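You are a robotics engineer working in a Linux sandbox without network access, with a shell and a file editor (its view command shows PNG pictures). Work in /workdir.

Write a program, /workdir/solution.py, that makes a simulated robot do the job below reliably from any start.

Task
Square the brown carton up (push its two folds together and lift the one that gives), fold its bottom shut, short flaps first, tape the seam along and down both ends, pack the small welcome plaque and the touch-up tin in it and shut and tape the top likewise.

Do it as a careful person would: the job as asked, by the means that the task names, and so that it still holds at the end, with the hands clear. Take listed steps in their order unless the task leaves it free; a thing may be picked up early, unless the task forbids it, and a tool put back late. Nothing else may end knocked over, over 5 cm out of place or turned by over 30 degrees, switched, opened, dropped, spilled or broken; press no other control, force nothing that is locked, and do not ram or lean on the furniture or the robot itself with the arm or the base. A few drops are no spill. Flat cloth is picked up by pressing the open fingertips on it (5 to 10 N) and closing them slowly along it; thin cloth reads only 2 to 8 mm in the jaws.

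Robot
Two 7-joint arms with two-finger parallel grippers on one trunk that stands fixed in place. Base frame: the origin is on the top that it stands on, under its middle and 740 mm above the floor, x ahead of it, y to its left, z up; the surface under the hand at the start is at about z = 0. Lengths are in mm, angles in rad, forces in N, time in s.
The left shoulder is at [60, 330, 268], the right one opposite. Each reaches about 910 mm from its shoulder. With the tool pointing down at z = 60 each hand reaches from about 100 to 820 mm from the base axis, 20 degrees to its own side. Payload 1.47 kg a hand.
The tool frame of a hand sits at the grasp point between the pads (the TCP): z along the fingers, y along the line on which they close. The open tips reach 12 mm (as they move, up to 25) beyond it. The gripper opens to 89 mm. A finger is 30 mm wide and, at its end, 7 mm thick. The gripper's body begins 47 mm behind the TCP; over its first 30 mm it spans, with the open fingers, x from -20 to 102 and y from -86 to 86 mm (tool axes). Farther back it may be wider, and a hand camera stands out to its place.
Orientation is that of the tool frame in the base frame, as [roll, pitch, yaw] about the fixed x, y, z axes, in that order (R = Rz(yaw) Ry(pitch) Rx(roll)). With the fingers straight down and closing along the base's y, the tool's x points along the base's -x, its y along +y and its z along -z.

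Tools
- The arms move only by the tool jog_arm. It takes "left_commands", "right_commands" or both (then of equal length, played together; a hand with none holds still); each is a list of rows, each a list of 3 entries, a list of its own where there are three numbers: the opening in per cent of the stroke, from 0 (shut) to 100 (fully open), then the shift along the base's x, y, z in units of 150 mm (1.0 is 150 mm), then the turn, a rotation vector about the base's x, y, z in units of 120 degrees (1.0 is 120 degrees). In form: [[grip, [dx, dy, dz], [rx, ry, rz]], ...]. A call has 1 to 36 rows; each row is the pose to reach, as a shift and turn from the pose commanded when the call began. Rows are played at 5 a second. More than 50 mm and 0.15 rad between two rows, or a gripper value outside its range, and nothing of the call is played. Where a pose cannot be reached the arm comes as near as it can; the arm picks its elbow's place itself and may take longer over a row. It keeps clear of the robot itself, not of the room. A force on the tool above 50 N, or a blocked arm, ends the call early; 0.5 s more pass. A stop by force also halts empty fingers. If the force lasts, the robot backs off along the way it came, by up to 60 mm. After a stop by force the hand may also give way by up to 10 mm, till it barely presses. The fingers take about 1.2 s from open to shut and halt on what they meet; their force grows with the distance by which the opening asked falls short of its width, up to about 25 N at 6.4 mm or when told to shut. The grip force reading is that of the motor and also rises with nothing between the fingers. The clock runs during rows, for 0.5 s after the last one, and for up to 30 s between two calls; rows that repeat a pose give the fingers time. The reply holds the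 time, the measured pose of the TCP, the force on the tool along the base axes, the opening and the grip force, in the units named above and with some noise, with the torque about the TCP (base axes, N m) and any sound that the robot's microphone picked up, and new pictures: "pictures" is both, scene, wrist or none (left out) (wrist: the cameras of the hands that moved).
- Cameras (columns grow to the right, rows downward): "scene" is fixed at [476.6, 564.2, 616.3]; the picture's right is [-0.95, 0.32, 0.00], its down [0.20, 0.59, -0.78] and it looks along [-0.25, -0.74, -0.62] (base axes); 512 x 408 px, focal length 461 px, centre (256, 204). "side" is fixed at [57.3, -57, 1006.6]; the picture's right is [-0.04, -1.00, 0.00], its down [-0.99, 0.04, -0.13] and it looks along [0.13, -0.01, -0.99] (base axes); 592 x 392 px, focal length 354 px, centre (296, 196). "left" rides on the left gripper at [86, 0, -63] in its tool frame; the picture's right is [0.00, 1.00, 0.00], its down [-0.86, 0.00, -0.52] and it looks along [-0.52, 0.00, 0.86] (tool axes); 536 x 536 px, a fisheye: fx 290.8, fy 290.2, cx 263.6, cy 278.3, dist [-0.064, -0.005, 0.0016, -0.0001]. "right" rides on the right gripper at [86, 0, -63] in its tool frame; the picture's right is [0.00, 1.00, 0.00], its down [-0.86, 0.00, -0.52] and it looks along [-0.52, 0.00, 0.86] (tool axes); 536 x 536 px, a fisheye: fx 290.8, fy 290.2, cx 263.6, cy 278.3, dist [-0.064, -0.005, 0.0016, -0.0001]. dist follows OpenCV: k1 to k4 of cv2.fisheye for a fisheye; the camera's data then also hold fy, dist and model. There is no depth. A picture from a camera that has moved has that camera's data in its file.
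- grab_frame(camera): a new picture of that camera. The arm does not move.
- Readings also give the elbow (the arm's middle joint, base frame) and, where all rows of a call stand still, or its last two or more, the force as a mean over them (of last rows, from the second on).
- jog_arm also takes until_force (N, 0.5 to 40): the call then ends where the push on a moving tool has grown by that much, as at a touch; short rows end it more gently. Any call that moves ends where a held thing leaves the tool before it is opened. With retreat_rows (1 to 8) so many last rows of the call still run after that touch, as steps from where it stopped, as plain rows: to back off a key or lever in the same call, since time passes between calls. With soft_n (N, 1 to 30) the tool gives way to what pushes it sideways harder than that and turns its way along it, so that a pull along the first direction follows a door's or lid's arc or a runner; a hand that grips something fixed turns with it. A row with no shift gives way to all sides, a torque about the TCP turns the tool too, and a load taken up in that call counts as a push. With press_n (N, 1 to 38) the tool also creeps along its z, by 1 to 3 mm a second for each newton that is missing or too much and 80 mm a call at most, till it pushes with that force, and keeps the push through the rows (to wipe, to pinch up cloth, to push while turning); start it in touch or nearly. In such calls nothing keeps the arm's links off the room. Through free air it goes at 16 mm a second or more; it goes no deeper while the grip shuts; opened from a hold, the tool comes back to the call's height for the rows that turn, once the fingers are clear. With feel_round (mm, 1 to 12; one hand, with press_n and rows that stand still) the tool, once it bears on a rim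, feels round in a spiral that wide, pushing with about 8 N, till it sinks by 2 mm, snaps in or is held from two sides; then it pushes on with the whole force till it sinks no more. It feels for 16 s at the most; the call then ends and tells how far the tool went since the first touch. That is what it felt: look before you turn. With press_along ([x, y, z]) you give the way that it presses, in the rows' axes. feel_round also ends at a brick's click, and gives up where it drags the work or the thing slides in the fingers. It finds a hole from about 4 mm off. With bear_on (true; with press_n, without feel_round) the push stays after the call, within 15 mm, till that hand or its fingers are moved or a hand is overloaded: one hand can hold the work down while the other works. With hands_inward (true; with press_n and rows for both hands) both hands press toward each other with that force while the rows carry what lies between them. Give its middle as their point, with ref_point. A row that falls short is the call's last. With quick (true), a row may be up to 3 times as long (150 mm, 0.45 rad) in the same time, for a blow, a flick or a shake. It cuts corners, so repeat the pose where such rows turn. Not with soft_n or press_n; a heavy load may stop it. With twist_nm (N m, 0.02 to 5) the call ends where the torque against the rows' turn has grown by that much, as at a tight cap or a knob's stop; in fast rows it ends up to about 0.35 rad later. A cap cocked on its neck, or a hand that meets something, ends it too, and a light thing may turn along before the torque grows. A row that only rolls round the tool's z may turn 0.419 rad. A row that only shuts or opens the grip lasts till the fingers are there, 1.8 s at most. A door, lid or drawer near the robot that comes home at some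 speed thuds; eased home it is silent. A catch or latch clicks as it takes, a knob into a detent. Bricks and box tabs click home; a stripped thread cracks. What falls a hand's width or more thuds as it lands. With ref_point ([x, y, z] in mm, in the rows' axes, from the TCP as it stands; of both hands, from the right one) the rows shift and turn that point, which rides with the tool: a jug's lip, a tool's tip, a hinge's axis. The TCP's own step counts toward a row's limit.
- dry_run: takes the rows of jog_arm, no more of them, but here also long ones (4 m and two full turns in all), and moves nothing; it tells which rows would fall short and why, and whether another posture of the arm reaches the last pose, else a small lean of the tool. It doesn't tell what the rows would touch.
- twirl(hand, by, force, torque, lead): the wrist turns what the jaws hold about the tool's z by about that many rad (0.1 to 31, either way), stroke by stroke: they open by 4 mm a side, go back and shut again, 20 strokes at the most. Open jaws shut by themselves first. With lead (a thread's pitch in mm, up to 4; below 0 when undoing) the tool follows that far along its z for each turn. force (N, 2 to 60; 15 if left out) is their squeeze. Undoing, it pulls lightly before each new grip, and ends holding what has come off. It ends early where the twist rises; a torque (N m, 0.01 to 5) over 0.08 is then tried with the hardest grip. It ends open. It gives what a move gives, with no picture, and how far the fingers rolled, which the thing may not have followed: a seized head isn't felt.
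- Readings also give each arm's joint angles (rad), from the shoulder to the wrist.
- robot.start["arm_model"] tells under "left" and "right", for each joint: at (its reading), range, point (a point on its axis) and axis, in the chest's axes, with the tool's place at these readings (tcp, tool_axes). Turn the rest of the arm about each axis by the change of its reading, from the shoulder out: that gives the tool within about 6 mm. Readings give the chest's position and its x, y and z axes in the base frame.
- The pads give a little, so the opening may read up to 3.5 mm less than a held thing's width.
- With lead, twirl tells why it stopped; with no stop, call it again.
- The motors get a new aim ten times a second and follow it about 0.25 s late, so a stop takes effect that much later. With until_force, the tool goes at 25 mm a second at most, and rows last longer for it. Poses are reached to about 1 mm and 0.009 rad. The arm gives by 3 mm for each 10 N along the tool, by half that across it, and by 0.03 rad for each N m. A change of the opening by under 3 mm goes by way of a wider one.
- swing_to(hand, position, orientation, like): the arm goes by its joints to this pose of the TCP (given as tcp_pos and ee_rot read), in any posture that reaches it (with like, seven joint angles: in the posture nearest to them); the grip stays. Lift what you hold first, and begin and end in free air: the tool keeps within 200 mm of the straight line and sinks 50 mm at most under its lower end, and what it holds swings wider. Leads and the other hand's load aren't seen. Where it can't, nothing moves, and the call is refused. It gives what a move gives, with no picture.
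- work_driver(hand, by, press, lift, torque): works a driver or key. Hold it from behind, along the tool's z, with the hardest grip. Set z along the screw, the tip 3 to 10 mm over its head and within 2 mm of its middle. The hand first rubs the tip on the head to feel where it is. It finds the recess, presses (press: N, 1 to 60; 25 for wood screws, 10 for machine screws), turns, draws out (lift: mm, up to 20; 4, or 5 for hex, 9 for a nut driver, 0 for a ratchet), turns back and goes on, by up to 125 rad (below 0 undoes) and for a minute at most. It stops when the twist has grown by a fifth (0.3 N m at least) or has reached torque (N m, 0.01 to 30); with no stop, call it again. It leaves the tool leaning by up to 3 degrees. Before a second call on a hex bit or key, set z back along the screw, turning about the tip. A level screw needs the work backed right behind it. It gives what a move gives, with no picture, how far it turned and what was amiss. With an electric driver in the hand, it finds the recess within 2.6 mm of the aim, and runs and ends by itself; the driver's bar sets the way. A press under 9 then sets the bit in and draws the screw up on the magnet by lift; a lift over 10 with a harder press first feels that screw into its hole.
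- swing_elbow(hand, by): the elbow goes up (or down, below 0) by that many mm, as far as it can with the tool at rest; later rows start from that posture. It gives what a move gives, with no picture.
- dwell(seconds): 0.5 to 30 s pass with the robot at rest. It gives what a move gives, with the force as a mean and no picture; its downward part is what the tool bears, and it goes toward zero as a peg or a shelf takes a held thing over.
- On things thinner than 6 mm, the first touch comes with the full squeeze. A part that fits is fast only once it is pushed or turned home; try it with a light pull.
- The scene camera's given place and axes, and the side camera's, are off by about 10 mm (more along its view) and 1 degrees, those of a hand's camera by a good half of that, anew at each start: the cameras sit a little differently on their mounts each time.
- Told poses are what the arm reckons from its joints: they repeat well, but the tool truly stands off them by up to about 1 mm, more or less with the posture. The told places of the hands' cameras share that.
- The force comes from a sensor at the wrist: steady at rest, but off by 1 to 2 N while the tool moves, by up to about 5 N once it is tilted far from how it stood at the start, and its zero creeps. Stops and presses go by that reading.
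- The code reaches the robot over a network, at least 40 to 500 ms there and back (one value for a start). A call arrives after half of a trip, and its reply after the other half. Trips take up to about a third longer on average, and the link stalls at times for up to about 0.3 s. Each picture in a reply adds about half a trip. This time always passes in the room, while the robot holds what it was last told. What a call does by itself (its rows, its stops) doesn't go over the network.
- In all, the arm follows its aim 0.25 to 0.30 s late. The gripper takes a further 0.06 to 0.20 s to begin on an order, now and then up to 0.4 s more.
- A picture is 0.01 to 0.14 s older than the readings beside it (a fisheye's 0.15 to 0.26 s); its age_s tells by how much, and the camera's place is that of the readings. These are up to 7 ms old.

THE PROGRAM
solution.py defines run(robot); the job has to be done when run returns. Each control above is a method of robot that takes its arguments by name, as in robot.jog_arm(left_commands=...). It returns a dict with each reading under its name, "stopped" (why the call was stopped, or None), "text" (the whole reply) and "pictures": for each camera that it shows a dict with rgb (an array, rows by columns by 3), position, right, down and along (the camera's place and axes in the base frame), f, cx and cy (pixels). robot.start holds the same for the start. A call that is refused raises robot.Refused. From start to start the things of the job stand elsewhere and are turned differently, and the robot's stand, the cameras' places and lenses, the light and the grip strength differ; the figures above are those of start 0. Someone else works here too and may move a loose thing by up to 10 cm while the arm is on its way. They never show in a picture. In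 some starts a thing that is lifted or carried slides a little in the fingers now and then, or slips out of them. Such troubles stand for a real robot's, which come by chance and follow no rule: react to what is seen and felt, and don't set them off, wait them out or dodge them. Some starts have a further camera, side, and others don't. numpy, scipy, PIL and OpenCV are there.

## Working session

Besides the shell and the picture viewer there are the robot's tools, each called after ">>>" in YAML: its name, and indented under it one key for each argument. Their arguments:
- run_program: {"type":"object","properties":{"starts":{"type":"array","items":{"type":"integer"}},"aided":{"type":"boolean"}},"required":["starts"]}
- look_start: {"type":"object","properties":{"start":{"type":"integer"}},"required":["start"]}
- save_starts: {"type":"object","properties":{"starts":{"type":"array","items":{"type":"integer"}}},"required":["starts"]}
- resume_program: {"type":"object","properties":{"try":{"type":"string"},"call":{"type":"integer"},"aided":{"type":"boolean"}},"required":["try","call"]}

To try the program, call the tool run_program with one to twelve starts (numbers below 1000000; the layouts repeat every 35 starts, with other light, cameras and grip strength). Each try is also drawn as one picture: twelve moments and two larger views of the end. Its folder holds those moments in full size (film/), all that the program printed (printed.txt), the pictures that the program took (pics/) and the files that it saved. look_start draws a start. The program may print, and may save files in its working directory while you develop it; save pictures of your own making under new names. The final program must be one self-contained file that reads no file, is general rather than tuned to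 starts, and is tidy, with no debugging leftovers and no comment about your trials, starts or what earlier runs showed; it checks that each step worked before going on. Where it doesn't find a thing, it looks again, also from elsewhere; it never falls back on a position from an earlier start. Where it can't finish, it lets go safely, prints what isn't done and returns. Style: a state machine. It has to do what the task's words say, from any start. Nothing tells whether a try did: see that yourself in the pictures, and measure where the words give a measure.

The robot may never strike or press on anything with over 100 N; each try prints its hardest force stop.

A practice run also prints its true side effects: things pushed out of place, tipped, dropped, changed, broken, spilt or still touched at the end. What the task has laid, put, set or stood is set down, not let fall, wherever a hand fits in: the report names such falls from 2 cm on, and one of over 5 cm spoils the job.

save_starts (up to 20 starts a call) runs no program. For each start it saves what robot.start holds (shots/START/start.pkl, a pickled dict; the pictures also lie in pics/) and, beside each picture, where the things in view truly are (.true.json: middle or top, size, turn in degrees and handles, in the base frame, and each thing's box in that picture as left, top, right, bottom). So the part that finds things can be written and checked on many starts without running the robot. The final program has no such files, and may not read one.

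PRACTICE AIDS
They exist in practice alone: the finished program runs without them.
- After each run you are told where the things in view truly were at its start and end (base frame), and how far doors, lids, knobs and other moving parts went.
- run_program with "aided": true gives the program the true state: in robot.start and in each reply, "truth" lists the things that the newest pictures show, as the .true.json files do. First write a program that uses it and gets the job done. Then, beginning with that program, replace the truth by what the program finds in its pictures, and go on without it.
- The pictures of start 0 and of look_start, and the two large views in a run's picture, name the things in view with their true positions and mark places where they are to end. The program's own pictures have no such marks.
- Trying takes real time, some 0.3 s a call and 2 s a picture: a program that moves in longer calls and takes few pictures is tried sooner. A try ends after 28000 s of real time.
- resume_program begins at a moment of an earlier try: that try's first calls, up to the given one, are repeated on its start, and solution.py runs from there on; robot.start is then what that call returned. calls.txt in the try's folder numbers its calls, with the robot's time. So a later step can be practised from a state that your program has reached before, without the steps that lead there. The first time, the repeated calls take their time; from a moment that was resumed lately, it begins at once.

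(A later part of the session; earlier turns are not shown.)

```bash
cd /workdir && cat src/45_figures.py src/58_things.py src/60_square.py src/61_turn.py
```

```text
# ---------------------------------------------------------------- how the things look
# Each colour is scaled so that the thing stands out from the table by about 1.

THINGS = CARTON, GUN, PLAQUE, TIN = "carton", "tape gun", "plaque", "tin"
BROWN, RED, GREEN, DARK_GREEN = vec(2, 0, -2), vec(1.1, -1.6, 0.5), vec(-2.2, 3, -1.1), vec(-1.5, 2, -1)
ORANGE, GREY = vec(1, 1.5, -2.5), vec(1, 1, 1) / 3
REEL, ROLLER = vec(129.5, 26.3, 29), vec(235, -32, 29)      # their middles in the gun's frame
ROLLER_RADIUS = 12.5
# The other ways in which a fallen gun can rest: its pose over the spot under its reel.
ON_NOSE, ON_HANDLE, ON_ROLLER, ON_HUB = (f"tape gun on its {part}" for part in ("nose", "handle", "roller", "hub"))
STANCES = {name: placed(turn(Y, pitch) @ turn(X, roll), REEL, height * Z) for name, pitch, roll, height
           in ((ON_NOSE, 48, -90, 54), (ON_HANDLE, -20, -90, 54), (ON_ROLLER, 186, -90, 60), (ON_HUB, 0, 180, 25))}


def flat_parts():
    """The flat carton about the middle of the wall it lies on; the fold at y = -290 gives."""
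    return [np.vstack([cuboid((-135, 117, 0), (135, 117, 7)), cuboid((-137, -288, 4.5), (137, -288, 12))])]


def plaque_parts():
    return [cuboid((-93, -25, 3), (93, 25, 19))]


def tin_parts():
    """The dab of paint on the lid."""
    return [disc(0, 0, 46, 9.2)]


def hub_parts():
    return [disc(*REEL[:2], 52.7, 36.6)]


def gun_parts():
    """The handle and the reel's hub."""
    return [cuboid((-58, -9.5, 14), (65, 9, 42))] + hub_parts()


def fallen_parts(stance):
    """The gun's handle, its reel and the tape from there round the roller, in one of its stances."""
    reel = np.vstack([disc(*REEL[:2], z, 53) for z in (5, 52)])
    tape = np.vstack([[(169, 61, z), *disc(*ROLLER[:2], z, ROLLER_RADIUS)[::3]] for z in (5, 52)])
    return [stance.at(part) for part in (gun_parts()[0], reel, tape)]


def tube_parts(angle):
    """The opened carton lying on its side, its end walls risen by this angle."""
    wall = cuboid((-135, -121, 0), (135, 121, 0))
    return [np.vstack([wall + (0, 85 * cosd(angle), 2), wall + (0, -85 * cosd(angle), 6 + 170 * sind(angle))])]


def box_figure(box, flaps):
    """The standing carton, which may be a little skew, with its upper flaps (left, right, far, near)
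    folded by about these angles."""
    def parts(skew, *angles):
        built = [cuboid((-88.5, -123.5, 1), (88.5, 123.5, box.p[2] + 49))]
        for angle, hinge, half in zip(angles, ((0, 122, 46.5), (0, -122, 46.5), (87, 0, 50.5), (-87, 0, 50.5)),
                                      (83, 83, 119, 119)):
            outward = unit(hinge * vec(1, 1, 0))
            along, normal = flap_axes(outward, angle)
            built.append(hinge + box.p[2] * Z + cuboid((0, -half, -1.5), (86, half, 1.5))
                         @ np.array([along, np.cross(Z, outward), normal]))
        return [part + np.outer(part[:, 0], sind(skew) * Y) for part in built]

    return Figure(BROWN, parts, box, (0, *flaps), (2, 4, 4, 4, 4))


LOOKS = {CARTON: (BROWN, flat_parts, range(-90, 90, 5)), GUN: (RED, gun_parts, range(0, 360, 8)),
         PLAQUE: (DARK_GREEN, plaque_parts, range(0, 180, 8)), TIN: (GREEN, tin_parts, [0]),
         **{name: (BROWN / 2, functools.partial(fallen_parts, stance), range(0, 360, 10))
            for name, stance in STANCES.items()}}


def shows(figure, least=12):
    return figure.seen >= least and figure.match > 0.65


def recognise(name, pose, views):
    """The thing's figure fitted near this pose, or None."""
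    figure = Figure(*LOOKS[name][:2], pose)
    fit([figure], views)
    return figure if shows(figure, 8 if name == TIN else 25) else None


def find(name, views, taken):
    """The thing's figure wherever it lies on the table outside the blocks, or None."""
    colour, parts, yaws = LOOKS[name]
    for pose in search(Figure(GREEN if name == PLAQUE else colour, parts), views, yaws, taken):
        figure = recognise(name, pose, views)
        if figure and name == CARTON:
            turned = figure.pose @ Pose.flat(0, -170, 180)
            if slot_depth(turned, views) > slot_depth(figure.pose, views):
                figure = recognise(name, turned, views)
        if figure:
            return figure
    return None


def excess(colour, points, beside, views):
    """For each point, how much more of the colour it has than the places beside it; nan if unseen."""
    total = count = 0
    for view in views:
        trio = points + np.multiply.outer((0, 1, -1), beside)[:, None]
        seen, (here, *others) = view.sees(trio).all(0), view.tint(colour, view.pixels(trio))
        total, count = total + seen * (here - np.mean(others, 0)), count + seen
    return np.where(count, total / np.maximum(count, 1), np.nan)


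def slot_depth(flat, views):
    """How dark the slots between the upper flaps are where this pose has them."""
    slots = vec(-120, -100, -80, -60, 60, 80, 100, 120)[:, None] * X
    return max(np.nansum(excess(-GREY, flat.at(slots + (0, y, 12)), 12 * flat.R[:, 1], views))
               for y in range(-55, -44, 2))


def tape_share(box, views, ys, zs):
    """The share of these places round the carton's seam that is seen to bear tape."""
    places = box.at([(x, y, z) for x in (-9, 9) for y in ys for z in zs])
    tint = excess(ORANGE, places, 48 * box.R[:, 0], views)
    return (tint > 0.3).sum() / max(np.isfinite(tint).sum(), 1)


# ---------------------------------------------------------------- picking and placing
# A loose thing's frame: origin on the table under its middle (the gun: its handle), x along it.

WIDTH = {PLAQUE: 52, TIN: 51, GUN: 23, ON_NOSE: 23, ON_HUB: 23}
OUTLINE = {PLAQUE: [((-100, -26, 0), (100, 26, 19))], TIN: [((-26, -26, 0), (26, 26, 46))],
           GUN: [((-65, -13, 0), (75, 13, 46)), ((73, -29, 0), (185, 83, 60)), ((185, -48, 0), (250, 30, 58))],
           CARTON: [((-137, -290, 0), (137, 120, 14))]}
HULL = {PLAQUE: np.array([(x, 0, 10, 28) for x in (-80, -40, 40, 80)], float),
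        TIN: np.array([(0, 0, 23, 33)], float),
        GUN: np.array([(-45, 0, 29, 18), (-10, 0, 29, 18), (55, 0, 29, 18), (195, -15, 29, 32), (232, -28, 29, 30)]
                      + [(129 + 31 * cosd(a), 27 + 31 * sind(a), 29, 34) for a in range(0, 360, 60)])}
OUTLINE.update({name: [bounds([part]) for part in fallen_parts(stance)] for name, stance in STANCES.items()})
HULL.update({name: stance.balls(HULL[GUN]) for name, stance in STANCES.items()})
HOVER = 100 * Z


def from_above(height, yaw=0, offset=0, lean=0):
    """A grasp with the fingertips at this height."""
    R = turn(Z, yaw) @ turn(Y, lean) @ axes(-Z, X)
    return placed(R, (0, 0, 22), (offset, 0, height + 15 * abs(sind(lean))))


def descent(target):
    """The way to a grasp: from above or, if the fingers do not close level, straight on."""
    return [target.shifted(HOVER) if abs(target.R[2, 1]) < 0.2 else target @ Pose(-HOVER), target]


def opening(name, spare):
    return (WIDTH[name] + spare) / 0.888


def holds(rig, hand, name):
    return abs(rig.width(hand) - WIDTH[name]) < 6


def grip_thing(rig, hand, name, target):
    """From above the thing, goes down and grips it."""
    start, _ = descent(target)
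    down = rig.move(hand, start, start.toward(target, 0.35)) and rig.move(hand, target, until_force=9)
    if down:
        rig.set_grip(hand, 0)
        if holds(rig, hand, name):
            return
        rig.set_grip(hand, 100)
    rig.shift(hand, start.p - target.p, step=15)
    raise Trouble(f"the fingers do not get round the {name}")


def lift_thing(rig, hand, name, grasp):
    rig.blocks.pop(name, None)
    rig.load[hand] = grasp.inverse().balls(HULL[name])
    rig.shift(hand, HOVER, step=15)
    need(holds(rig, hand, name), f"the {name} has slipped out of the hand")


def lower(rig, hand, target, start):
    """Lowers the held thing until it is borne; gives how far above the target that was.
    One that hangs askew in the fingers touches early, and is pressed level."""
    rig.move(hand, target.shifted(start * Z), step=20)
    for force in (4, 9):
        rig.move(hand, target.shifted(-4 * Z), step=4, until_force=force)
        early = rig.pose(hand).p[2] - target.p[2]
        if early < 7:
            break
    return early


def let_go(rig, hand, name, spare=20):
    rig.set_grip(hand, opening(name, spare))
    rig.load[hand] = np.zeros((0, 4))


def put_down(rig, hand, name, grasp, goals):
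    """Sets the held thing on the table at the first goal that can be reached; gives that goal."""
    goal = goals[rig.travel(hand, *[descent(goal @ grasp) for goal in goals])]
    need(holds(rig, hand, name), f"the {name} has slipped out of the hand")
    lower(rig, hand, goal @ grasp, 70)
    need(holds(rig, hand, name), f"the {name} has slipped out of the hand")
    let_go(rig, hand, name)
    rig.move(hand, descent(rig.aim[hand])[0], step=20)
    return goal


def tipped(pose, way, angle=90):
    """The pose of the standing gun once it has tipped toward its y (way 1) or away from it (-1)."""
    return pose @ Pose().turned(turn(X, -way * angle), 27 * way * Y)


def tip_over(rig, hand, name, pose, way):
    """Presses a fingertip on the reel of the standing gun and draws it sideways until the gun topples."""
    def course(R):
        return [on_tips(R, pose.at(height * Z)) for height in (230, 125, 95)]

    leans = [turn(Z, yaw) @ turn(Y, lean) @ axes(-Z, X) for lean in (20, 40) for yaw in range(0, 360, 45)]
    leans = [R for R in leans if name == ON_ROLLER or R[:, 0] @ pose.R[:, 0] * (-1) ** (name == ON_HANDLE) > -0.2]
    rig.set_grip(hand, 0)
    _, close, touching = course(leans[rig.travel(hand, *map(course, leans), ignore=[name])])
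    need(rig.move(hand, close, until_force=5) and not rig.move(hand, touching, step=3, until_force=3),
         "the finger does not meet the gun's reel")
    start, top = rig.aim[hand], 110 * Z
    rig.move(hand, *[start.shifted(tipped(pose, way, angle).at(top) - pose.at(top)) for angle in range(3, 40, 3)])
    rig.shift(hand, HOVER)


# ---------------------------------------------------------------- squaring the flat carton
# Written for a carton whose right fold gives; where the left one does, the hands swap roles.

def facing(flat):
    return 1 if cosd(flat.yaw) > 0 else -1


def squaring_place(flat):
    return Pose.flat(212, 22 * facing(flat), 90 - 90 * facing(flat))


def at_folds(flat, stop, lifter):
    """The poses of both hands, from those of the hand at the firm fold and the one that lifts."""
    if facing(flat) > 0:
        return {LEFT: flat @ stop, RIGHT: flat @ lifter}
    mirror = np.diag([-1, 1, 1])
    return {hand: flat @ Pose(mirror @ pose.p, mirror @ pose.R @ np.diag([1, -1, 1]))
            for hand, pose in ((RIGHT, stop), (LEFT, lifter))}


def paths(pairs):
    return {hand: [pair[hand] for pair in pairs] for hand in HANDS}


def drag_flat(rig, flat, goal, check):
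    """Slides the flat carton under the fingertips of both hands."""
    def hands(pose, lift=0):
        ahead = turn(Z, -facing(flat) * wrap(pose.yaw, 180))
        return at_folds(pose, on_tips(ahead @ turn(Y, 10) @ from_end(LEFT, 18), (35, 100, 1 + lift)),
                        on_tips(ahead @ turn(Y, 27) @ from_end(RIGHT, 16), (42, -65, 5.5 + lift)))

    goal = flat.toward(goal, 1 + 3.5 / max(flat.gap(goal) * vec(1, 80)))       # the card lags behind the fingers
    rig.set_grips(0, 0)
    rig.travel_both(paths([hands(flat, 80), hands(flat), hands(goal)]), [CARTON])
    check()
    need(rig.move_both(hands(flat, 18)) and rig.move_both(hands(flat), step=5)
         and rig.play(paths([hands(pose) for pose in line(flat, goal, 8, 0.04)])), "the flat carton is stuck")
    rig.move_both(hands(goal, 80))


def square_up(rig, flat, bias, check):
    """Pushes the folds together, lifts the one that gives and bends the creases past square.
    The lifting finger meets its fold `bias` higher than usual."""
    edge = vec(13, 44.4, 12)

    def stop(lean, height, y=120):
        pose = placed(turn(Y, 16) @ from_end(LEFT, lean), (-15, 0, 24.2), (26, y, 0))
        return pose.shifted((height - pose.at(SHUT_TIPS)[:, 2].min()) * Z)

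    def lifter(y, z):
        return placed(turn(X, 20) @ turn(Y, 14) @ axes(-Z, X), edge, (30, y, z))

    def rising(angle):
        diagonal = vec(0, -240 - 170 * cosd(angle), 170 * sind(angle))
        diagonal -= unit(diagonal) * np.interp(angle, (2, 2.5, 12, 20, 30, 45, 90), (0, 15, 14, 8, 4, 1, -3))
        _, y, z = turn(X, -np.interp(angle, (2, 12, 70, 104), (0, 2, 2, -0.5))) @ diagonal
        return at_folds(flat, stop(4 + 0.52 * max(0, angle - 40), stop_level), lifter(121 + y, lifter_level + z))

    def leaning(angle, lift=0):
        return lifter(-122 - 170 * cosd(angle), 170 * sind(angle) + np.interp(angle, (100, 140), (5, 8)) + lift)

    def squeeze():
        return (rig.force(LEFT) - rig.force(RIGHT))[1] / 2

    away = stop(37, 60, 290)
    course = [at_folds(flat, stop(4, 80, 134), lifter(-306, 80)), at_folds(flat, stop(4, 8, 134), lifter(-306, 12)),
              at_folds(flat, stop(4, 1), lifter(-240, 125)), at_folds(flat, stop(37, 1), leaning(100)),
              at_folds(flat, away, leaning(140))]
    stop_hand, lifting_hand = course[0]
    rig.set_grips(*[100 * (hand == lifting_hand) for hand in HANDS])
    rig.travel_both(paths(course), [CARTON])
    check()
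    rig.move_both(course[1], step=20)
    rig.move_both(at_folds(flat, stop(4, -2.5, 134), lifter(-306, 0)), step=3)
    stop_level = rig.pose(stop_hand).at(SHUT_TIPS)[:, 2].min() + 0.7
    lifter_level = rig.pose(lifting_hand).at(edge * (1, facing(flat), 1))[2] + 2.1 + bias
    need(stop_level < 3.5, "a finger came down on the carton")
    rig.move_both(at_folds(flat, stop(4, stop_level, 134), lifter(-306, lifter_level + 6)))
    slack = squeeze()
    rig.move_both(rising(2), step=4)
    for angles, least in (((2.1, 2.2, 2.3, 2.4, 2.5, 3, 3.5, 4, 5, 6), 4), (range(8, 21, 2), 2)):
        need(rig.play(paths([rising(angle) for angle in angles])) and squeeze() - slack > least,
             "a fold has slipped off its finger")
    need(rig.play(paths([rising(angle) for angle in range(23, 105, 3)])), "the carton does not open")
    rig.move_both(at_folds(flat, stop(37, 1, 124), leaning(107, -2)), step=3)
    rig.move_both(at_folds(flat, stop(37, 3, 135), leaning(107, -2)))
    rig.move_both(at_folds(flat, away, leaning(107, -2)))
    bends = [leaning(angle) for angle in range(107, 138, 3)]
    bends += [leaning(angle, np.interp(angle, (90, 125), (3, 0))) for angle in range(137, 84, -4)]
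    rig.play(paths([at_folds(flat, away, pose) for pose in bends]))
    rig.move_both(at_folds(flat, away, bends[-1].shifted((0, -30, 60))))


# ---------------------------------------------------------------- turning the carton over
# A hold is (x, y, z, yaw, roll, lean, gap): the point between the hands and the carton's heading,
# how the hands are rolled about its length and lean on its ends, and their distance from those.

BENCH = 245                     # how far ahead both hands can roll freely
ON_FLAPS = 137                  # height of the carton's middle while it stands on open flaps
SQUEEZE = -3


def holding(hand, hold):
    x, y, z, yaw, roll, lean, gap = hold
    R = turn(Y, roll) @ axes((0, -SIDE[hand] * cosd(lean), -sind(lean)), Z)
    return Pose.flat(x, y, yaw, z) @ placed(R, (0, 0, 23.2), SIDE[hand] * (124 + gap + 15 * abs(sind(lean))) * Y)


def carry(rig, holds, step, **options):
    way = []
    for start, end in zip(holds, holds[1:]):
        count = max(len(line(holding(hand, start), holding(hand, end), step, 0.1)) for hand in HANDS)
        way += list(np.linspace(start, end, count + 1)[1:])
    return rig.play({hand: [holding(hand, hold) for hold in way] for hand in HANDS}, **options)


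def roll_carton(rig, places):
    """Takes the carton between the fingertips, carries it through these holds and lets go."""
    holds = [(*places[0], 42)] + [(*place, SQUEEZE) for place in places] + [(*places[-1], 25)]
    rig.set_grips(50, 50)
    rig.travel_both({hand: [holding(hand, hold) for hold in holds] for hand in HANDS}, [CARTON])
    before = rig.force(LEFT) - rig.force(RIGHT)
    held = carry(rig, holds[:2], 5, until_force=30) and (rig.force(LEFT) - rig.force(RIGHT) - before)[1] > 7
    if not held:
        carry(rig, holds[1::-1], 5)
    need(held, "the hands do not feel the carton between them")
    need(carry(rig, holds[1:-2], 20) and carry(rig, holds[-3:-1], 8), "the carton was stopped on its way")
    carry(rig, holds[-2:], 5)


def stand_carton(rig, tube, side):
    """From lying on its side to standing bottom up; side 1: the bottom is the near end."""
    half, whole = ((270, -15), (315, -9)) if side > 0 else ((180, -3), (135, 10))
    roll_carton(rig, [(*tube.p, tube.yaw, 225, -15), (BENCH - 13 * side, 0, 175, 0, 225, -15),
                      (BENCH - 10 * side, 0, 190 - 10 * side, 0, *half), (BENCH, 0, 170, 0, *whole),
                      (BENCH, 0, ON_FLAPS, 0, *whole)])


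def flip_carton(rig, box):
    """From bottom up to upright."""
    roll_carton(rig, [(*box.p[:2], 120, box.yaw, 235, -15), (BENCH, 0, 200, 0, 235, -15),
                      (BENCH + 10, 0, 220, 0, 190, -7.5), (BENCH + 10, 0, 220, 0, 145, 0),
                      (BENCH + 10, 0, 220, 0, 100, 7.5), (BENCH, 0, 200, 0, 55, 15),
                      (BENCH, 0, 100, 0, 55, 18), (BENCH, 0, 69, 0, 55, 18)])
```

```bash
cd /workdir && cat src/62_flaps.py src/64_tape.py src/66_pack.py; cat dev/dbg.py dev/full.py dev/x_right.py; cat /tmp/m.py
```

```text
# ---------------------------------------------------------------- folding the flaps
# The carton's frame: origin in its middle, y along the seam, z up.

LID = 52.5                      # height of the shut flaps over the middle
SHUT_TIPS = np.array([(x, y, 24.2) for x in (-15, 15) for y in (-6, 6)])


def carton_block(box, top=137):
    return [Block((-89, -124, -140), (89, 124, top), box)]


def from_end(hand, lean, camera=1):
    """Fingers down and leaning in from the hand's own end; camera 1: outward, -1: inward."""
    return axes((0, -SIDE[hand] * sind(lean), -cosd(lean)), camera * SIDE[hand] * Y)


def on_tips(R, where):
    """The shut fingers with their lowest corner at this place."""
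    return placed(R, SHUT_TIPS[(SHUT_TIPS @ R[2]).argmin()], where)


def flap_axes(outward, angle):
    """Along a flap folded by this angle, and its outer normal."""
    return Z * cosd(angle) - outward * sind(angle), outward * cosd(angle) + Z * sind(angle)


def on_flap(R, hinge, outward, angle, radius):
    """The shut fingertips touching the outside of a flap."""
    along, normal = flap_axes(outward, angle)
    tip = SHUT_TIPS.mean(0)
    stand_off = 2 - ((SHUT_TIPS - tip) @ R.T @ normal).min()
    return placed(R, tip, hinge + radius * along + stand_off * normal)


def slide_carton(rig, box, goal, top=137):
    """Takes the standing carton between the open hands, which squares it, and sets it at the goal."""
    def hands(pose, gap, lift=0):
        return {hand: pose @ placed(turn(Y, 32) @ from_end(hand, 28), (-15, 0, 12),
                                    (0, SIDE[hand] * (124 + gap), 12 + lift)) for hand in HANDS}

    rig.set_grips(100, 100)
    rig.blocks[CARTON] = carton_block(box, top)
    course = [hands(box, 35, 70), hands(box, 25), hands(box, 0), hands(goal, 0), hands(goal, 35, 70)]
    rig.travel_both({hand: [poses[hand] for poses in course] for hand in HANDS}, [CARTON])
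    need(rig.move_both(hands(box, 25), until_force=12) and rig.move_both(hands(box, -2.5), step=5),
         "the hands were stopped beside the carton")
    way = [hands(pose, -2.5, 2) for pose in line(box, goal, 7, 0.04)] + [hands(goal, -2.5)]
    arrived = rig.play({hand: [poses[hand] for poses in way] for hand in HANDS})
    need(arrived, "the carton was stopped on its way")
    rig.blocks[CARTON] = carton_block(goal, top)
    rig.move_both(hands(goal, 25), step=8)
    rig.move_both(hands(goal, 35, 70))


def fold_short_flaps(rig, box, deepest):
    """Folds both short flaps in at once, far past level, since they spring back."""
    def pushing(hand, angle):
        R = turn(Y, np.interp(angle, (0, 80), (8, 0))) @ from_end(hand, np.interp(angle, (100, 160), (15, 0)))
        return box @ on_flap(R, vec(0, 122 * SIDE[hand], 46.5), SIDE[hand] * Y, angle, 58)

    def fold(angles, **options):
        return rig.play({hand: [pushing(hand, angle) for angle in angles] for hand in HANDS}, **options)

    rig.set_grips(0, 0)
    rig.blocks[CARTON] = carton_block(box)
    rig.travel_both({hand: [pushing(hand, -25).shifted(50 * Z)] + [pushing(hand, angle) for angle in (-25, 60, deepest)]
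                     for hand in HANDS}, [CARTON])
    need(fold(range(-25, 16, 5), until_force=15) and fold(range(20, 106, 5)), "a short flap does not give")
    folded = fold(range(110, deepest + 1, 4), until_force=10)
    fold(range(110, 49, -10))
    rig.move_both({hand: pushing(hand, 50).shifted(80 * Z) for hand in HANDS})
    need(folded, "a short flap met something")


def fold_long_flaps(rig, box, far):
    """The left hand turns the far flap in, from the angle `far`, while the right one keeps the short flaps down.
    Still holding the carton by that flap, it lets the right one crease both flaps."""
    def pinching(angle, y=109):
        along, _ = flap_axes(X, angle)
        return box @ Pose(vec(87, y, 50.5) + 69 * along, axes(-Y * cosd(6) + along * sind(6), -along))

    def keeping(height):
        return box @ placed(axes(-Z, -X), (0, 0, 12), (-38, 0, height))

    def pushing(side, angle):
        R = axes((0, sind(22), -cosd(22)), -Y)
        radius = np.interp(angle, (20, 70), (66, 56))
        return box @ on_flap(R, vec(87 * side, 10, 50.5), side * X, angle, radius)

    rig.set_grips(45, 100)
    rig.blocks[CARTON] = carton_block(box)
    rig.travel(LEFT, [pinching(far, 175), pinching(far), pinching(66), pinching(66, 175)],
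               ignore=[CARTON], alone=True)
    over_near, over_far = pushing(-1, -15).shifted(50 * Z), pushing(1, 45).shifted(40 * Z)
    rig.travel(RIGHT, [keeping(175), keeping(44), keeping(175)], ignore=[CARTON], alone=True)
    need(rig.move(LEFT, pinching(far), until_force=10), "the hand was stopped at the long flap")
    rig.set_grip(LEFT, 0)
    need(rig.move(RIGHT, keeping(43), until_force=25), "the short flaps cannot be held down")
    need(rig.move(LEFT, *map(pinching, np.linspace(far + 2, 62, 21)), until_force=18), "a long flap jams")
    rig.move(RIGHT, keeping(175))
    rig.set_grip(RIGHT, 0)
    rig.travel(RIGHT, [over_near, pushing(-1, -15), pushing(-1, 90), over_far, pushing(1, 90)], ignore=[CARTON])
    rig.move(RIGHT, pushing(-1, -15))
    need(rig.move(RIGHT, *[pushing(-1, angle) for angle in range(-10, 61, 5)], until_force=18), "a long flap jams")
    rig.move(RIGHT, *[pushing(-1, angle) for angle in (68, 76, 84, 89, 93, 93, 80, 65, 50, 35)], over_far)
    rig.move(RIGHT, pushing(1, 45), pushing(1, 55))
    rig.move_both({LEFT: pinching(66), RIGHT: pushing(1, 66)}, step=4)
    rig.move_both({LEFT: pinching(66), RIGHT: pushing(1, 70)}, step=1, grips={LEFT: 23})
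    rig.move(LEFT, pinching(66, 175), step=12)
    rig.move(RIGHT, *[pushing(1, angle) for angle in (76, 84, 89, 93, 93, 80, 65, 50, 35)], over_far)
    rig.blocks[CARTON] = carton_block(box, 118)


# ---------------------------------------------------------------- taping

GUN_GRASP = Pose((36, 0, 31), axes((sind(48), 0, -cosd(48)), (1, 0, 1)))
LEG = 52                        # how far the tape goes down each end


class Taper:
    """Runs the gun in the right hand over a carton that the left hand holds.

    A spot is (y, z, facing, pitch, push): where the roller touches, which way the card faces there
    (0: the left end, 90: up, 180: the right end), how steeply the gun stands and how hard it
    presses. A push below zero is a gap of so many mm."""

    def __init__(self, rig):
        """Begins when the fingers have shut on the gun, while it still lies on the table."""
        self.rig, self.grasp = rig, GUN_GRASP
        self.felt = np.zeros(3)         # where the faces are felt, against where they were thought
        self.box = self.spot = self.zero = None
        self.hub = HeldFigure(RED, hub_parts, GUN_GRASP)
        self.bias = GUN_GRASP @ self.sighted_grasp().inverse()

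    def sighted_grasp(self):
        view, = self.rig.look(RIGHT)
        view.balls, self.hub.tool = view.balls[:0], self.rig.pose(RIGHT)
        fit([self.hub], [view], (24, 14, 8, 5, 3, 3, 2))
        seen(self.rig, "hub", self.hub, [view])  # DEV
        need(shows(self.hub), "the gun is not seen in the hand")
        return self.hub.pose.inverse() @ self.hub.tool

    def approach(self, spots):
        """Brings the roller to the first of these spots, however the gun slides in the fingers."""
        for _ in range(3):
            self.rig.travel(RIGHT, [self.pose(spot) for spot in spots], ignore=[CARTON])
            grasp = self.bias @ self.sighted_grasp()
            log("SLID", (self.grasp @ grasp.inverse()).at(ROLLER) - ROLLER, grasp.gap(GUN_GRASP))  # DEV
            if norm((self.grasp @ grasp.inverse()).at(ROLLER) - ROLLER) < 3:
                return
            self.grasp = grasp
            need(np.all(np.array(grasp.gap(GUN_GRASP)) < (15, 0.25)), "the gun has slid far in the fingers")

    @staticmethod
    def normal(spot):
        return Y * cosd(spot[2]) + Z * sind(spot[2])

    def pose(self, spot):
        """What the hand must aim at, given how wrist and pads yield under the push."""
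        (y, z, _, pitch, push), normal = spot, self.normal(spot)
        centre = vec(0, y, z) + self.felt + (ROLLER_RADIUS + max(0, -push)) * normal
        tool = placed(axes(X, Y * cosd(pitch) - Z * sind(pitch)), ROLLER, centre) @ self.grasp
        force = max(0, push) * normal
        sag = Rotation.from_rotvec(-0.05 * np.cross(centre - tool.p, force) / 1000).as_matrix()
        return self.box @ Pose(tool.p - 0.2 * force, sag @ tool.R)

    def settle(self):
        """Corrects the place of the face until the roller presses as it should."""
        normal, push = self.normal(self.spot), self.spot[4]
        outward = self.box.R @ normal
        lever = norm(np.cross(self.pose(self.spot).R @ self.grasp.inverse().at(ROLLER), outward))
        give = 0.25 + 0.05 * lever ** 2 / 1000
        for _ in range(9):
            need(holds(self.rig, RIGHT, GUN), "the gun has slipped out of the hand")
            excess = (self.rig.force(RIGHT) - self.zero) @ outward - push
            if -0.17 < excess / push < 0.33:
                return
            self.felt += np.clip(excess * give, -5, 5) * normal
            need(abs(self.felt @ normal) < 20, "the roller does not meet the carton")
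            self.rig.move(RIGHT, self.pose(self.spot), step=2)
        raise Trouble("the carton gives way under the roller")

    def set_down(self, spot):
        self.spot, self.zero = spot, self.rig.force(RIGHT)
        self.felt += 4 * self.normal(spot)
        self.rig.move(RIGHT, self.pose(spot), step=4)
        self.settle()

    def roll(self, *spots):
        way = []
        for start, end in zip((self.spot,) + spots, spots):
            count = int(norm(np.subtract(end, start) * (1, 1, 0.4, 2, 1.5)) / 6) + 2
            way += list(np.linspace(start, end, count)[1:])
        need(self.rig.play({RIGHT: [self.pose(spot) for spot in way]}), "the gun was stopped")
        self.spot = spots[-1]

    def hold(self, pose, force, spots):
        """The left hand presses on the carton, and the gun comes to the first of the spots."""
        if self.rig.aim[RIGHT].p[1] > 0:
            self.approach(spots)
        self.rig.travel(LEFT, [pose.shifted(90 * Z), pose], ignore=[CARTON])
        zero = self.rig.force(LEFT)
        self.rig.move(LEFT, pose.shifted(-2 * Z), until_force=force + 5)
        need(self.rig.bear(LEFT, -Z, force, zero) and abs(self.rig.pose(LEFT).p[2] - pose.p[2]) < 5,
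             "the flaps do not lie level under the hand")
        self.approach(spots)

    def tack(self, box):
        """Holds both long flaps down and joins them with a short length of tape."""
        rig, self.box = self.rig, box
        first, last = (-15, LID, 90, 52, 9), (-70, LID, 90, 52, 9)
        approach, retreat = [first[:4] + (-85,), first[:4] + (-14,)], [last[:4] + (-20,), (-130, LID, 90, 60, -95)]
        rig.set_grip(LEFT, 100)
        self.hold(self.box @ placed(turn(Z, -14) @ from_end(LEFT, 40, -1), (-15, 0, 12), (0, 88, LID)), 18,
                  approach + retreat)
        rig.move(RIGHT, self.pose(approach[1]), step=20)
        rig.sounds.clear()
        self.set_down(first)
        self.roll(last)
        self.settle()
        rig.move(RIGHT, *map(self.pose, retreat), step=15)
        rig.shift(LEFT, 90 * Z, step=10)
        need("rip" in rig.sounds, "no tape came off the gun")

    def strip(self, box):
        """One length of tape up the left end, along the seam and down the right end."""
        rig, self.box, foot = self.rig, box, LID - LEG
        approach = [(-40, LID, 90, 64, -50), (60, LID, 90, 75, -30), (150, LID, 90, 80, -20),
                    (124, 25, 0, 99, -22), (124, foot, 0, 99, -14)]
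        stretches = [
            [(124, 47, 0, 99, 6.5), (124, 47, 42, 97, 6), (119, LID, 42, 96, 6), (119, LID, 90, 93, 6),
             (104, LID, 90, 89, 8)],
            [(50, LID, 90, 76, 10)],
            [(-30, LID, 90, 62, 10)],
            [(-100, LID, 90, 52, 9)],
            [(-117, LID, 90, 50, 7), (-121, LID, 100, 49, -4), (-124, 50, 150, 45, -5), (-124, 42, 180, 42, -5),
             (-124, 42, 180, 42, 6.5)],
            [(-124, 15, 180, 42, 6.5)]]
        retreat = [(-124, foot, 180, 54, -25), (-124, foot, 180, 56, -60), (-124, LID + 30, 180, 70, -75)]
        rig.blocks[CARTON] = carton_block(self.box, 60)
        rig.set_grip(LEFT, 0)
        self.hold(self.box @ placed(turn(Z, 44) @ from_end(LEFT, 47), (15, 0, 24.2), (-66, 35, LID)), 28,
                  approach + [spots[-1] for spots in stretches] + retreat)
        rig.move(RIGHT, *map(self.pose, approach[1:]), step=15)
        self.set_down((124, foot, 0, 99, 6.5))
        self.roll((124, 15, 0, 99, 6.5))
        self.settle()
        rig.sounds.clear()
        for spots in stretches:
            self.roll(*spots)
            self.settle()
        whole = "rip" in rig.sounds and "snap" not in rig.sounds
        self.roll((-124, foot, 180, 42, 6.5), (-124, foot, 180, 54, 4))       # tipped, the blade cuts
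        rig.move(RIGHT, *map(self.pose, retreat), step=15)
        rig.shift(LEFT, 90 * Z, step=10)
        need(whole, "the tape parted early")


# ---------------------------------------------------------------- packing

FLOOR = -44.5                   # height of the carton's floor over its middle


def set_inside(rig, hand, name, box, grasp, x):
    """Sets the held thing on the floor of the open carton; tells whether it got there."""
    def target(side):
        return box @ Pose((x, -8 * side, FLOOR + grasp.p[2]), axes(-Z, side * Y))

    side = (1, -1)[rig.travel(hand, *[[target(side).shifted(215 * Z), target(side)] for side in (1, -1)],
                              ignore=[CARTON])]
    need(holds(rig, hand, name), f"the {name} has slipped out of the hand")
    inside = lower(rig, hand, target(side), 205) < 15
    need(holds(rig, hand, name), f"the {name} has slipped out of the hand")
    if inside:
        let_go(rig, hand, name, 9)
    rig.move(hand, target(side).shifted(215 * Z), step=20)
    return inside


def push_plaque_aside(rig, hand, box):
    """Slides the plaque to the wall at the carton's -x, which frees the middle of the floor."""
    def finger(side, x, lean, height):
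        return box @ placed(turn(Y, lean) @ axes(-Z, side * Y), (0, 0, 24.2), (x, -8 * side, FLOOR + height))

    def course(side):
        return [finger(side, 47, -16, 215), finger(side, 47, -16, 7), finger(side, -17, 5, 7),
                finger(side, -10, 5, 12), finger(side, -8, 5, 215)]

    rig.set_grip(hand, 0)
    poses = course((1, -1)[rig.travel(hand, course(1), course(-1), ignore=[CARTON])])
    down = rig.move(hand, poses[1], until_force=5)
    rig.move(hand, *(poses[2:4] if down else poses[:1]), step=6)
    rig.move(hand, poses[4], step=20)
    need(down, "the finger does not get down beside the plaque")



# ---- development only
import time as _time, pickle, warnings; warnings.simplefilter('ignore')
np.set_printoptions(precision=2,suppress=True,linewidth=200)
_LOG=open('log.txt','w')
def log(*a):
    print(*a,file=_LOG,flush=True)
def thing(r,name):
    for t in r.get('truth',[]):
        if t['name']==name: return t
def ang(r):
    o={}
    for t in r.get('truth',[]):
        if 'now' in t: o[''.join(w[0] for w in t['name'].split()[2:]).replace('bf','B').replace('tf','T')]=t['now']
    w=[o.pop(k) if k!='bw' else 180-o.pop(k) for k in ('lw','rw','bw') if k in o]
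    try:
        K,_=true_K(r); e=Rotation.from_matrix(K.R).as_euler('YXZ'.lower(),degrees=True); ks=f" K{[round(v) for v in K.p]} p{e[0]:.0f} r{e[1]:.0f} y{e[2]:.0f}"
    except Exception: ks=''
    return (f'W={w[0]:.0f} ' if w else '')+' '.join(f'{k}={v:.0f}' for k,v in sorted(o.items(),key=lambda kv:kv[0][1:]+kv[0]) if abs(v)>2.5)+ks
class Spy:
    def __init__(s,robot): s._r=robot; s.start=robot.start; s.Refused=robot.Refused; s.n=0; s.last=robot.start
    def __getattr__(s,name):
        def f(**kw):
            s.n+=1
            try: r=getattr(s._r,name)(**kw)
            except s.Refused as e:
                log(s.n,name,'REFUSED',e,'##',kw.get('hand'),kw.get('like')); s.n-=1; raise
            s.last=r
            if 'clock' not in r or 'left_tcp_pos' not in r: log(s.n,name,kw.get('camera',''),'' if name=='grab_frame' else r['text'][:200]); return r
            hs=[h for h in HANDS if h+'_commands' in kw or kw.get('hand')==h or norm(vec(*r[h+'_force']))>7] or HANDS
            ex=[l for l in r['text'].split('\n') if not l.startswith(('left_','right_','chest','clock','stops so','truth')) and 'joints allow' not in l and 'picture' not in l]
            ex=' !! '+' | '.join(ex).replace('out of reach, approached as far as the arm can','OOR').replace(' (1 is at the shoulder)','').replace('the force on the tool changed by as much as was asked; the commanded pose now lies on the row\'s line, as far along as the tool got','touch') if ex else ''
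            log(s.n,name[:5],r['clock'],*[f"{h[0].upper()}{[round(v) for v in r[h+'_tcp_pos']]} F{[round(v,1) for v in r.get(h+'_mean force',r[h+'_force'])]} w{r[h+'_gripper_width']:.0f}".replace(', ',',') for h in hs],ang(r).replace(', ',','),ex,'##',*[r[h+'_joint angles'] for h in hs],*[r[h+'_wrist_torque'] for h in hs])
            return r
        return f
def flat_carton(rig):
    c=thing(rig.reply,'brown carton')
    if c: return Pose.flat(*c['centre'][:2],c['yaw']+90)
    c=thing(rig.reply,'brown carton inside'); return Pose.flat(*c['top'][:2],c['yaw']+90)@Pose((45,0,0))
def dump(rig):
    for t in rig.reply.get('truth',[]):
        if 'carton' in t['name'] and 'leaflet' not in t['name']: log('   ##',{k:v for k,v in t.items() if k not in('box','moves','shut_open')})
def true_K(r):
    """carton frame (x bottom->top, y to left wall, z front->back) at the middle of the tube, and wall angle"""
    th=90
    for n,f in (('left wall',lambda a:a),('right wall',lambda a:a),('back wall',lambda a:180-a)):
        t=thing(r,'brown carton '+n)
        if t: th=f(t['now'])
    e=vec(0,-cosd(th),sind(th)); n=vec(0,sind(th),cosd(th))
    W={'front':(-85*e-2*Z,-Y,50.5),'back':(85*e+2*Z,Y,50.5),'left':(120*Y+2*n,-e,46.5),'right':(-120*Y-2*n,e,46.5)}
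    P=[];D=[]
    for k,(c,ax,h) in W.items():
        t=thing(r,'brown carton'+('' if k=='front' else f' {k} wall'))
        if t:
            P.append((c,t['centre']))
            if 'axis' in t: D.append((-X,t['axis']))
        for end,s in (('top',1),('bottom',-1)):
            t=thing(r,f'brown carton {k} {end} flap')
            if t: P.append((c+s*h*X,t['pivot'])); D.append((s*ax,t['axis']))
    a,b=np.array([p[0] for p in P]),np.array([p[1] for p in P])
    A=np.vstack([a-a.mean(0)]+[60*np.array(d[0]) for d in D]); Bv=np.vstack([b-b.mean(0)]+[60*np.array(d[1]) for d in D])
    R=Rotation.align_vectors(Bv,A)[0].as_matrix()
    return Pose(b.mean(0)-R@a.mean(0),R),th
def true_box(r):
    K,th=true_K(r); y=K.R[:,1]*np.sign(K.R[1,1])
    return Pose.flat(K.p[0],K.p[1],np.degrees(np.arctan2(-y[0],y[1])),K.p[2])
def true_thing(rig,name):
    for cam in (None,'side','scene','left','right'):
        if cam: rig.robot.grab_frame(camera=cam); rig.rest()
        t=thing(rig.reply,name)
        if t: return Pose.flat(*(t['handles'][0] if 'handles' in t else t['centre'])[:2],t['yaw'],t['centre'][2])
def draw(v,figs):
    im=np.clip(np.exp(v.light)-6,0,255); im=(255*(im/255)**.7).astype(np.uint8).copy()
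    for f in figs:
        W,n=f.outline(v); px=v.pixels(W@f.corners(f.values)); o,ok=find_edges(v,f.colour,px,n,4)
        for p,g in zip(px,ok&(abs(o)<2)): cv2.circle(im,tuple(np.round(p).astype(int).tolist()),1,(0,255,0) if g else (255,0,255),-1)
    return im
TRUE={PLAQUE:'small welcome plaque',TIN:'touch-up tin',GUN:'red tape gun'}
def seen(rig,name,f,views):
    r={'truth':list({t['name']:t for v in views for t in getattr(v,'truth',None) or []}.values())}; e=''
    try:
        if name=='box': T=true_box(r)
        elif name==CARTON: K,_=true_K(r); T=Pose.flat(*K.at((0,85,0))[:2],K.yaw)
        else: t=thing(r,TRUE[name]); T=Pose.flat(*(t['handles'][0] if 'handles' in t else t['centre'])[:2],t['yaw'])
        e=f'err {(f.pose.p-T.p)[:2].round(1)} {0 if name==TIN else wrap(f.pose.yaw-T.yaw,180):.1f}' if f else f'true {T.p}'
    except Exception: pass
    log('SEE',name,*((f.values.round(0),f'match {f.match:.2f}/{f.seen}') if f else ['NONE']),len(views),e)
    cv2.imwrite(f'see_{rig.robot.n:03d}_{name[:4]}.jpg',np.hstack([draw(v,[f] if f else []) for v in views[-2:]])[...,::-1])
_picture=Rig.picture
def picture(s,camera):
    v=_picture(s,camera); v.truth=s.robot.last.get('truth'); p=dict(s.robot.last['pictures'][camera]); p['rgb']=cv2.imencode('.png',np.asarray(p['rgb'],np.uint8))[1]
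    pickle.dump((camera,p,v.mount.copy(),v.balls,v.truth,{h:(s.pose(h).p,s.pose(h).R) for h in HANDS}),open(f'view_{s.robot.n:03d}.pkl','wb')); return v
Rig.picture=picture
def run(robot):
    import traceback
    try: Job(Spy(robot)).run()
    except Exception: print(traceback.format_exc()[-900:]); log(traceback.format_exc())
def run(robot):
    """from a moment with the bottom taped or tacked; drops the gun over and over and rights it"""
    import traceback
    try:
        job=Job(Spy(robot)); rig=job.rig; job.side=1; rig.blocks=surroundings(1); job.expect_box(TAPING_PLACE.shifted(ON_FLAPS*Z))
        for h in HANDS: rig.mounts[h][:]=MOUNTS[h]
        rnd=np.random.default_rng(SEED)
        def drop():
            if len(job.entered)>25 or rig.robot.n>800: return None
            job.end=str(len(job.entered))
            job.fetch(RIGHT,GUN,[GUN_GRASP]); t=job.taper; t.box=Pose.flat(rnd.uniform(190,250),-35-rnd.uniform(130,230),rnd.uniform(-15,10),rnd.choice([137,52]))
            a=rig.aim[RIGHT].shifted(100*Z); b=t.pose((-15,LID,90,52,-40)); s=rnd.uniform(.5,1)
            rig.travel(RIGHT,[a.toward(b,s)],[a.toward(b,s).shifted(-80*Y)]); print('drop',rig.robot.n,round(s,2),rig.aim[RIGHT].p.round()); rig.set_grip(RIGHT,100)
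            raise Trouble('dropped')
        def first():
            job.retry=drop; job.locate_box(SHUT); raise Trouble('lost')
        job.survey=first; job.run()
    except Exception: print(traceback.format_exc()[-900:]); log(traceback.format_exc())
TRUE.update({n:'red tape gun' for n in STANCES})
MOUNTS={'left': [-0.6997632318493084, -2.313218891492408, -5.9337526593103735, -0.011397243744936263, 0.00041301925440035423, 0.01836006968480981], 'right': [6.28932831027341, 0.5709306227810539, 6.261379648455064, -0.0038071309378099934, 0.0016711029350497736, -0.0034241806451032375]}
SEED=1
```

```bash
cd /workdir && sed 's/ ##.*//' runs/057_start1076/log.txt | cut -c1-220 | sed -n 1,90p
```

```text
STATE first
1 swing 508.3 R[261,-150,400] F[-0.6,-0.8,-0.7] w0 W=90 bB=90 fB=90 lB=90 K[206,-37,137] p90 r0 y-2 
2 dwell 509.6 L[260,150,400] F[-0.7,-0.7,-1.1] w0 R[261,-150,400] F[-0.7,-0.8,-0.8] w0 W=90 bB=90 fB=90 lB=90 K[206,-37,137] p90 r0 y-2 
3 grab_frame left 
4 grab_frame right 
SEE box [207. -39.  -2.  -1.  90.  90.  89.  92.] match 0.87/367 2 err [ 0.4 -1.9] -0.0
TROUBLE lost
STATE right_gun
5 dwell 512.2 L[260,150,400] F[-0.7,-0.8,-1.0] w0 R[261,-150,400] F[-0.6,-0.8,-0.9] w0 W=90 bB=90 fB=90 lB=90 rB=90 K[206,-37,137] p90 r0 y-2 
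6 grab_frame left 
7 grab_frame right 
8 swing 516.0 L[250,230,340] F[-0.3,-0.8,-0.4] w0 W=90 bB=90 fB=90 lB=90 rB=90 K[206,-37,137] p90 r0 y-2 
9 swing 518.8 R[250,-230,340] F[-0.5,0.0,-0.7] w0 W=90 bB=90 fB=90 lB=90 rB=90 K[206,-37,137] p90 r0 y-2 
10 dwell 520.1 L[250,230,340] F[-0.4,-0.8,-0.2] w0 R[250,-230,340] F[-0.6,-0.1,-0.6] w0 W=90 bB=90 fB=90 lB=90 rB=90 K[206,-37,137] p90 r0 y-2 
11 grab_frame left 
12 grab_frame right 
13 swing 526.1 L[330,200,330] F[-0.3,-1.0,-0.6] w0 W=90 bB=90 fB=90 lB=90 rB=90 K[206,-37,137] p90 r0 y-2 
14 swing 530.9 R[330,-200,330] F[-0.7,-0.5,-0.9] w0 W=90 bB=90 fB=90 lB=90 rB=90 K[206,-37,137] p90 r0 y-2 
15 dwell 532.3 L[330,200,330] F[-0.1,-0.5,-0.7] w0 R[330,-200,330] F[-0.4,-0.5,-1.1] w0 W=90 bB=90 fB=90 lB=90 rB=90 K[206,-37,137] p90 r0 y-2 
16 grab_frame left 
17 grab_frame right 
SEE tape gun NONE 6 true [ 181. -279.    0.]
SEE tape gun on its nose [ 189. -345.  -84.] match 0.69/255 6 err [  8.3 -66.1] -0.2
18 jog_a 538.9 R[330,-200,330] F[-0.5,-0.4,-1.2] w0 W=90 bB=90 fB=90 lB=90 rB=90 K[206,-37,137] p90 r0 y-2 
19 swing 543.2 R[194,-351,328] F[-1.2,-0.6,-0.8] w0 W=90 bB=90 fB=90 lB=90 rB=90 K[206,-37,137] p90 r0 y-2 
20 swing 544.5 R[193,-351,258] F[-1.0,-0.4,-1.1] w0 W=90 bB=90 fB=90 lB=90 rB=90 K[206,-37,137] p90 r0 y-2 
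21 jog_a 549.6 R[193,-351,154] F[-1.1,-0.9,-0.7] w0 W=90 bB=90 fB=90 lB=90 rB=90 K[206,-37,137] p90 r0 y-2 
22 jog_a 552.1 R[193,-351,135] F[-0.9,-0.2,0.2] w0 W=90 bB=90 fB=90 lB=90 rB=90 K[206,-37,137] p90 r0 y-2  !! stopped in row 8 (right hand): touch
23 jog_a 555.6 R[268,-343,127] F[-1.2,-0.7,-1.2] w0 W=90 bB=90 fB=90 lB=90 rB=90 K[206,-37,137] p90 r0 y-2 
24 jog_a 557.1 R[268,-343,227] F[-1.4,-0.6,-1.6] w0 W=90 bB=90 fB=90 lB=90 rB=90 K[206,-37,137] p90 r0 y-2 
STATE right_gun
25 swing 563.3 L[260,150,400] F[-0.3,-0.6,-0.2] w0 W=90 bB=90 fB=90 lB=90 rB=90 K[206,-37,137] p90 r0 y-2 
26 swing 566.5 R[260,-150,400] F[-0.3,-1.0,-0.8] w0 W=90 bB=90 fB=90 lB=90 rB=90 K[206,-37,137] p90 r0 y-2 
27 dwell 567.9 L[260,150,400] F[-0.6,-0.6,-0.6] w0 R[260,-150,400] F[-0.5,-0.7,-0.9] w0 W=90 bB=90 fB=90 lB=90 rB=90 K[206,-37,137] p90 r0 y-2 
28 grab_frame left 
29 grab_frame right 
30 swing 571.7 L[250,230,340] F[-0.3,-0.5,-0.3] w0 W=90 bB=90 fB=90 lB=90 rB=90 K[206,-37,137] p90 r0 y-2 
31 swing 574.3 R[250,-230,340] F[-0.5,-0.3,-0.7] w0 W=90 bB=90 fB=90 lB=90 rB=90 K[206,-37,137] p90 r0 y-2 
32 dwell 575.6 L[250,230,340] F[-0.1,-0.5,-0.4] w0 R[250,-230,340] F[-0.6,-0.3,-0.9] w0 W=90 bB=90 fB=90 lB=90 rB=90 K[206,-37,137] p90 r0 y-2 
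33 grab_frame left 
34 grab_frame right 
35 swing 581.4 L[330,200,330] F[-0.4,-0.5,-0.3] w0 W=90 bB=90 fB=90 lB=90 rB=90 K[206,-37,137] p90 r0 y-2 
36 swing 585.9 R[330,-200,330] F[-0.6,-0.6,-0.9] w0 W=90 bB=90 fB=90 lB=90 rB=90 K[206,-37,137] p90 r0 y-2 
37 dwell 587.3 L[330,200,330] F[-0.2,-0.3,-0.4] w0 R[330,-200,330] F[-0.6,-0.4,-0.7] w0 W=90 bB=90 fB=90 lB=90 rB=90 K[206,-37,137] p90 r0 y-2 
38 grab_frame left 
39 grab_frame right 
SEE tape gun NONE 6 true [ 181. -280.    0.]
SEE tape gun on its nose [ 189. -346.  -84.] match 0.70/255 6 err [  8.1 -65.6] -0.1
40 jog_a 594.0 R[330,-200,330] F[-0.6,-0.3,-0.7] w0 W=90 bB=90 fB=90 lB=90 rB=90 K[206,-37,137] p90 r0 y-2 
41 swing 598.4 R[194,-351,328] F[-1.0,-0.4,-1.1] w0 W=90 bB=90 fB=90 lB=90 rB=90 K[206,-37,137] p90 r0 y-2 
42 swing 599.7 R[193,-352,258] F[-0.7,-0.5,-0.5] w0 W=90 bB=90 fB=90 lB=90 rB=90 K[206,-37,137] p90 r0 y-2 
43 jog_a 604.8 R[193,-352,153] F[-1.5,-0.1,-1.0] w0 W=90 bB=90 fB=90 lB=90 rB=90 K[206,-37,137] p90 r0 y-2 
44 jog_a 607.4 R[194,-352,135] F[-1.1,0.1,0.4] w0 W=90 bB=90 fB=90 lB=90 rB=90 K[206,-37,137] p90 r0 y-2  !! stopped in row 8 (right hand): touch
45 jog_a 610.9 R[268,-343,127] F[-1.1,-0.5,-0.8] w0 W=90 bB=90 fB=90 lB=90 rB=90 K[206,-37,137] p90 r0 y-2 
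46 jog_a 612.4 R[268,-344,227] F[-1.2,-0.3,-1.0] w0 W=90 bB=90 fB=90 lB=90 rB=90 K[206,-37,137] p90 r0 y-2 
STATE right_gun
47 swing 618.5 L[260,150,400] F[-0.3,-0.3,-0.4] w0 W=90 bB=90 fB=90 lB=90 rB=90 K[206,-37,137] p90 r0 y-2 
48 swing 621.7 R[260,-149,400] F[-0.9,-0.5,-0.6] w0 W=90 bB=90 fB=90 lB=90 rB=90 K[206,-37,137] p90 r0 y-2 
49 dwell 623.0 L[260,150,400] F[-0.6,-0.4,-0.5] w0 R[260,-150,400] F[-0.6,-0.1,-0.7] w0 W=90 bB=90 fB=90 lB=90 rB=90 K[206,-37,137] p90 r0 y-2 
50 grab_frame left 
51 grab_frame right 
52 swing 626.9 L[250,230,340] F[0.0,-0.3,-0.5] w0 W=90 bB=90 fB=90 lB=90 rB=90 K[206,-37,137] p90 r0 y-2 
53 swing 629.5 R[250,-230,340] F[-0.6,0.0,-0.5] w0 W=90 bB=90 fB=90 lB=90 rB=90 K[206,-37,137] p90 r0 y-2 
54 dwell 630.9 L[250,230,340] F[-0.4,-0.4,-0.3] w0 R[250,-230,340] F[-0.7,-0.1,-0.4] w0 W=90 bB=90 fB=90 lB=90 rB=90 K[206,-37,137] p90 r0 y-2 
55 grab_frame left 
56 grab_frame right 
57 swing 636.5 L[330,200,330] F[-0.5,-0.3,-0.3] w0 W=90 bB=90 fB=90 lB=90 rB=90 K[206,-37,137] p90 r0 y-2 
58 swing 641.1 R[330,-200,330] F[-1.1,-0.2,-0.6] w0 W=90 bB=90 fB=90 lB=90 rB=90 K[206,-37,137] p90 r0 y-2 
59 dwell 642.4 L[330,200,330] F[-0.6,-0.3,-0.3] w0 R[330,-200,330] F[-1.0,-0.1,-0.4] w0 W=90 bB=90 fB=90 lB=90 rB=90 K[206,-37,137] p90 r0 y-2 
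60 grab_frame left 
61 grab_frame right 
SEE tape gun NONE 6 true [ 181. -280.    0.]
SEE tape gun on its nose [ 189. -346.  -84.] match 0.70/255 6 err [  8.2 -66.1] -0.1
62 jog_a 649.4 R[330,-200,330] F[-1.0,-0.1,-0.4] w0 W=90 bB=90 fB=90 lB=90 rB=90 K[206,-37,137] p90 r0 y-2 
63 swing 653.6 R[193,-352,328] F[-1.1,-0.2,-1.1] w0 W=90 bB=90 fB=90 lB=90 rB=90 K[206,-37,137] p90 r0 y-2 
64 swing 655.0 R[193,-352,258] F[-0.9,-0.4,-0.7] w0 W=90 bB=90 fB=90 lB=90 rB=90 K[206,-37,137] p90 r0 y-2 
65 jog_a 660.1 R[193,-352,153] F[-1.2,-0.4,-0.8] w0 W=90 bB=90 fB=90 lB=90 rB=90 K[206,-37,137] p90 r0 y-2 
66 jog_a 662.8 R[194,-352,135] F[-1.6,-0.1,0.2] w0 W=90 bB=90 fB=90 lB=90 rB=90 K[206,-37,137] p90 r0 y-2  !! stopped in row 9 (right hand): touch
67 jog_a 666.3 R[268,-344,127] F[-1.3,-0.2,-0.7] w0 W=90 bB=90 fB=90 lB=90 rB=90 K[206,-37,137] p90 r0 y-2 
68 jog_a 667.8 R[267,-344,227] F[-1.2,-0.6,-0.6] w0 W=90 bB=90 fB=90 lB=90 rB=90 K[206,-37,137] p90 r0 y-2 
STATE right_gun
69 swing 674.0 L[260,150,400] F[-0.5,-0.1,-0.5] w0 W=90 bB=90 fB=90 lB=90 rB=90 K[206,-37,137] p90 r0 y-2 
70 swing 677.2 R[260,-149,400] F[-0.6,-0.6,-0.8] w0 W=90 bB=90 fB=90 lB=90 rB=90 K[206,-37,137] p90 r0 y-2 
71 dwell 678.5 L[260,150,400] F[-0.7,-0.1,-0.5] w0 R[260,-150,400] F[-0.8,-0.5,-0.7] w0 W=90 bB=90 fB=90 lB=90 rB=90 K[206,-37,137] p90 r0 y-2 
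72 grab_frame left 
73 grab_frame right 
74 swing 682.3 L[250,230,340] F[-0.3,-0.4,-0.3] w0 W=90 bB=90 fB=90 lB=90 rB=90 K[206,-37,137] p90 r0 y-2 
75 swing 684.9 R[250,-230,340] F[-0.7,0.2,-0.4] w0 W=90 bB=90 fB=90 lB=90 rB=90 K[206,-37,137] p90 r0 y-2 
76 dwell 686.3 L[250,230,340] F[-0.4,-0.3,-0.3] w0 R[250,-230,340] F[-0.6,-0.1,-0.8] w0 W=90 bB=90 fB=90 lB=90 rB=90 K[206,-37,137] p90 r0 y-2 
77 grab_frame left 
```

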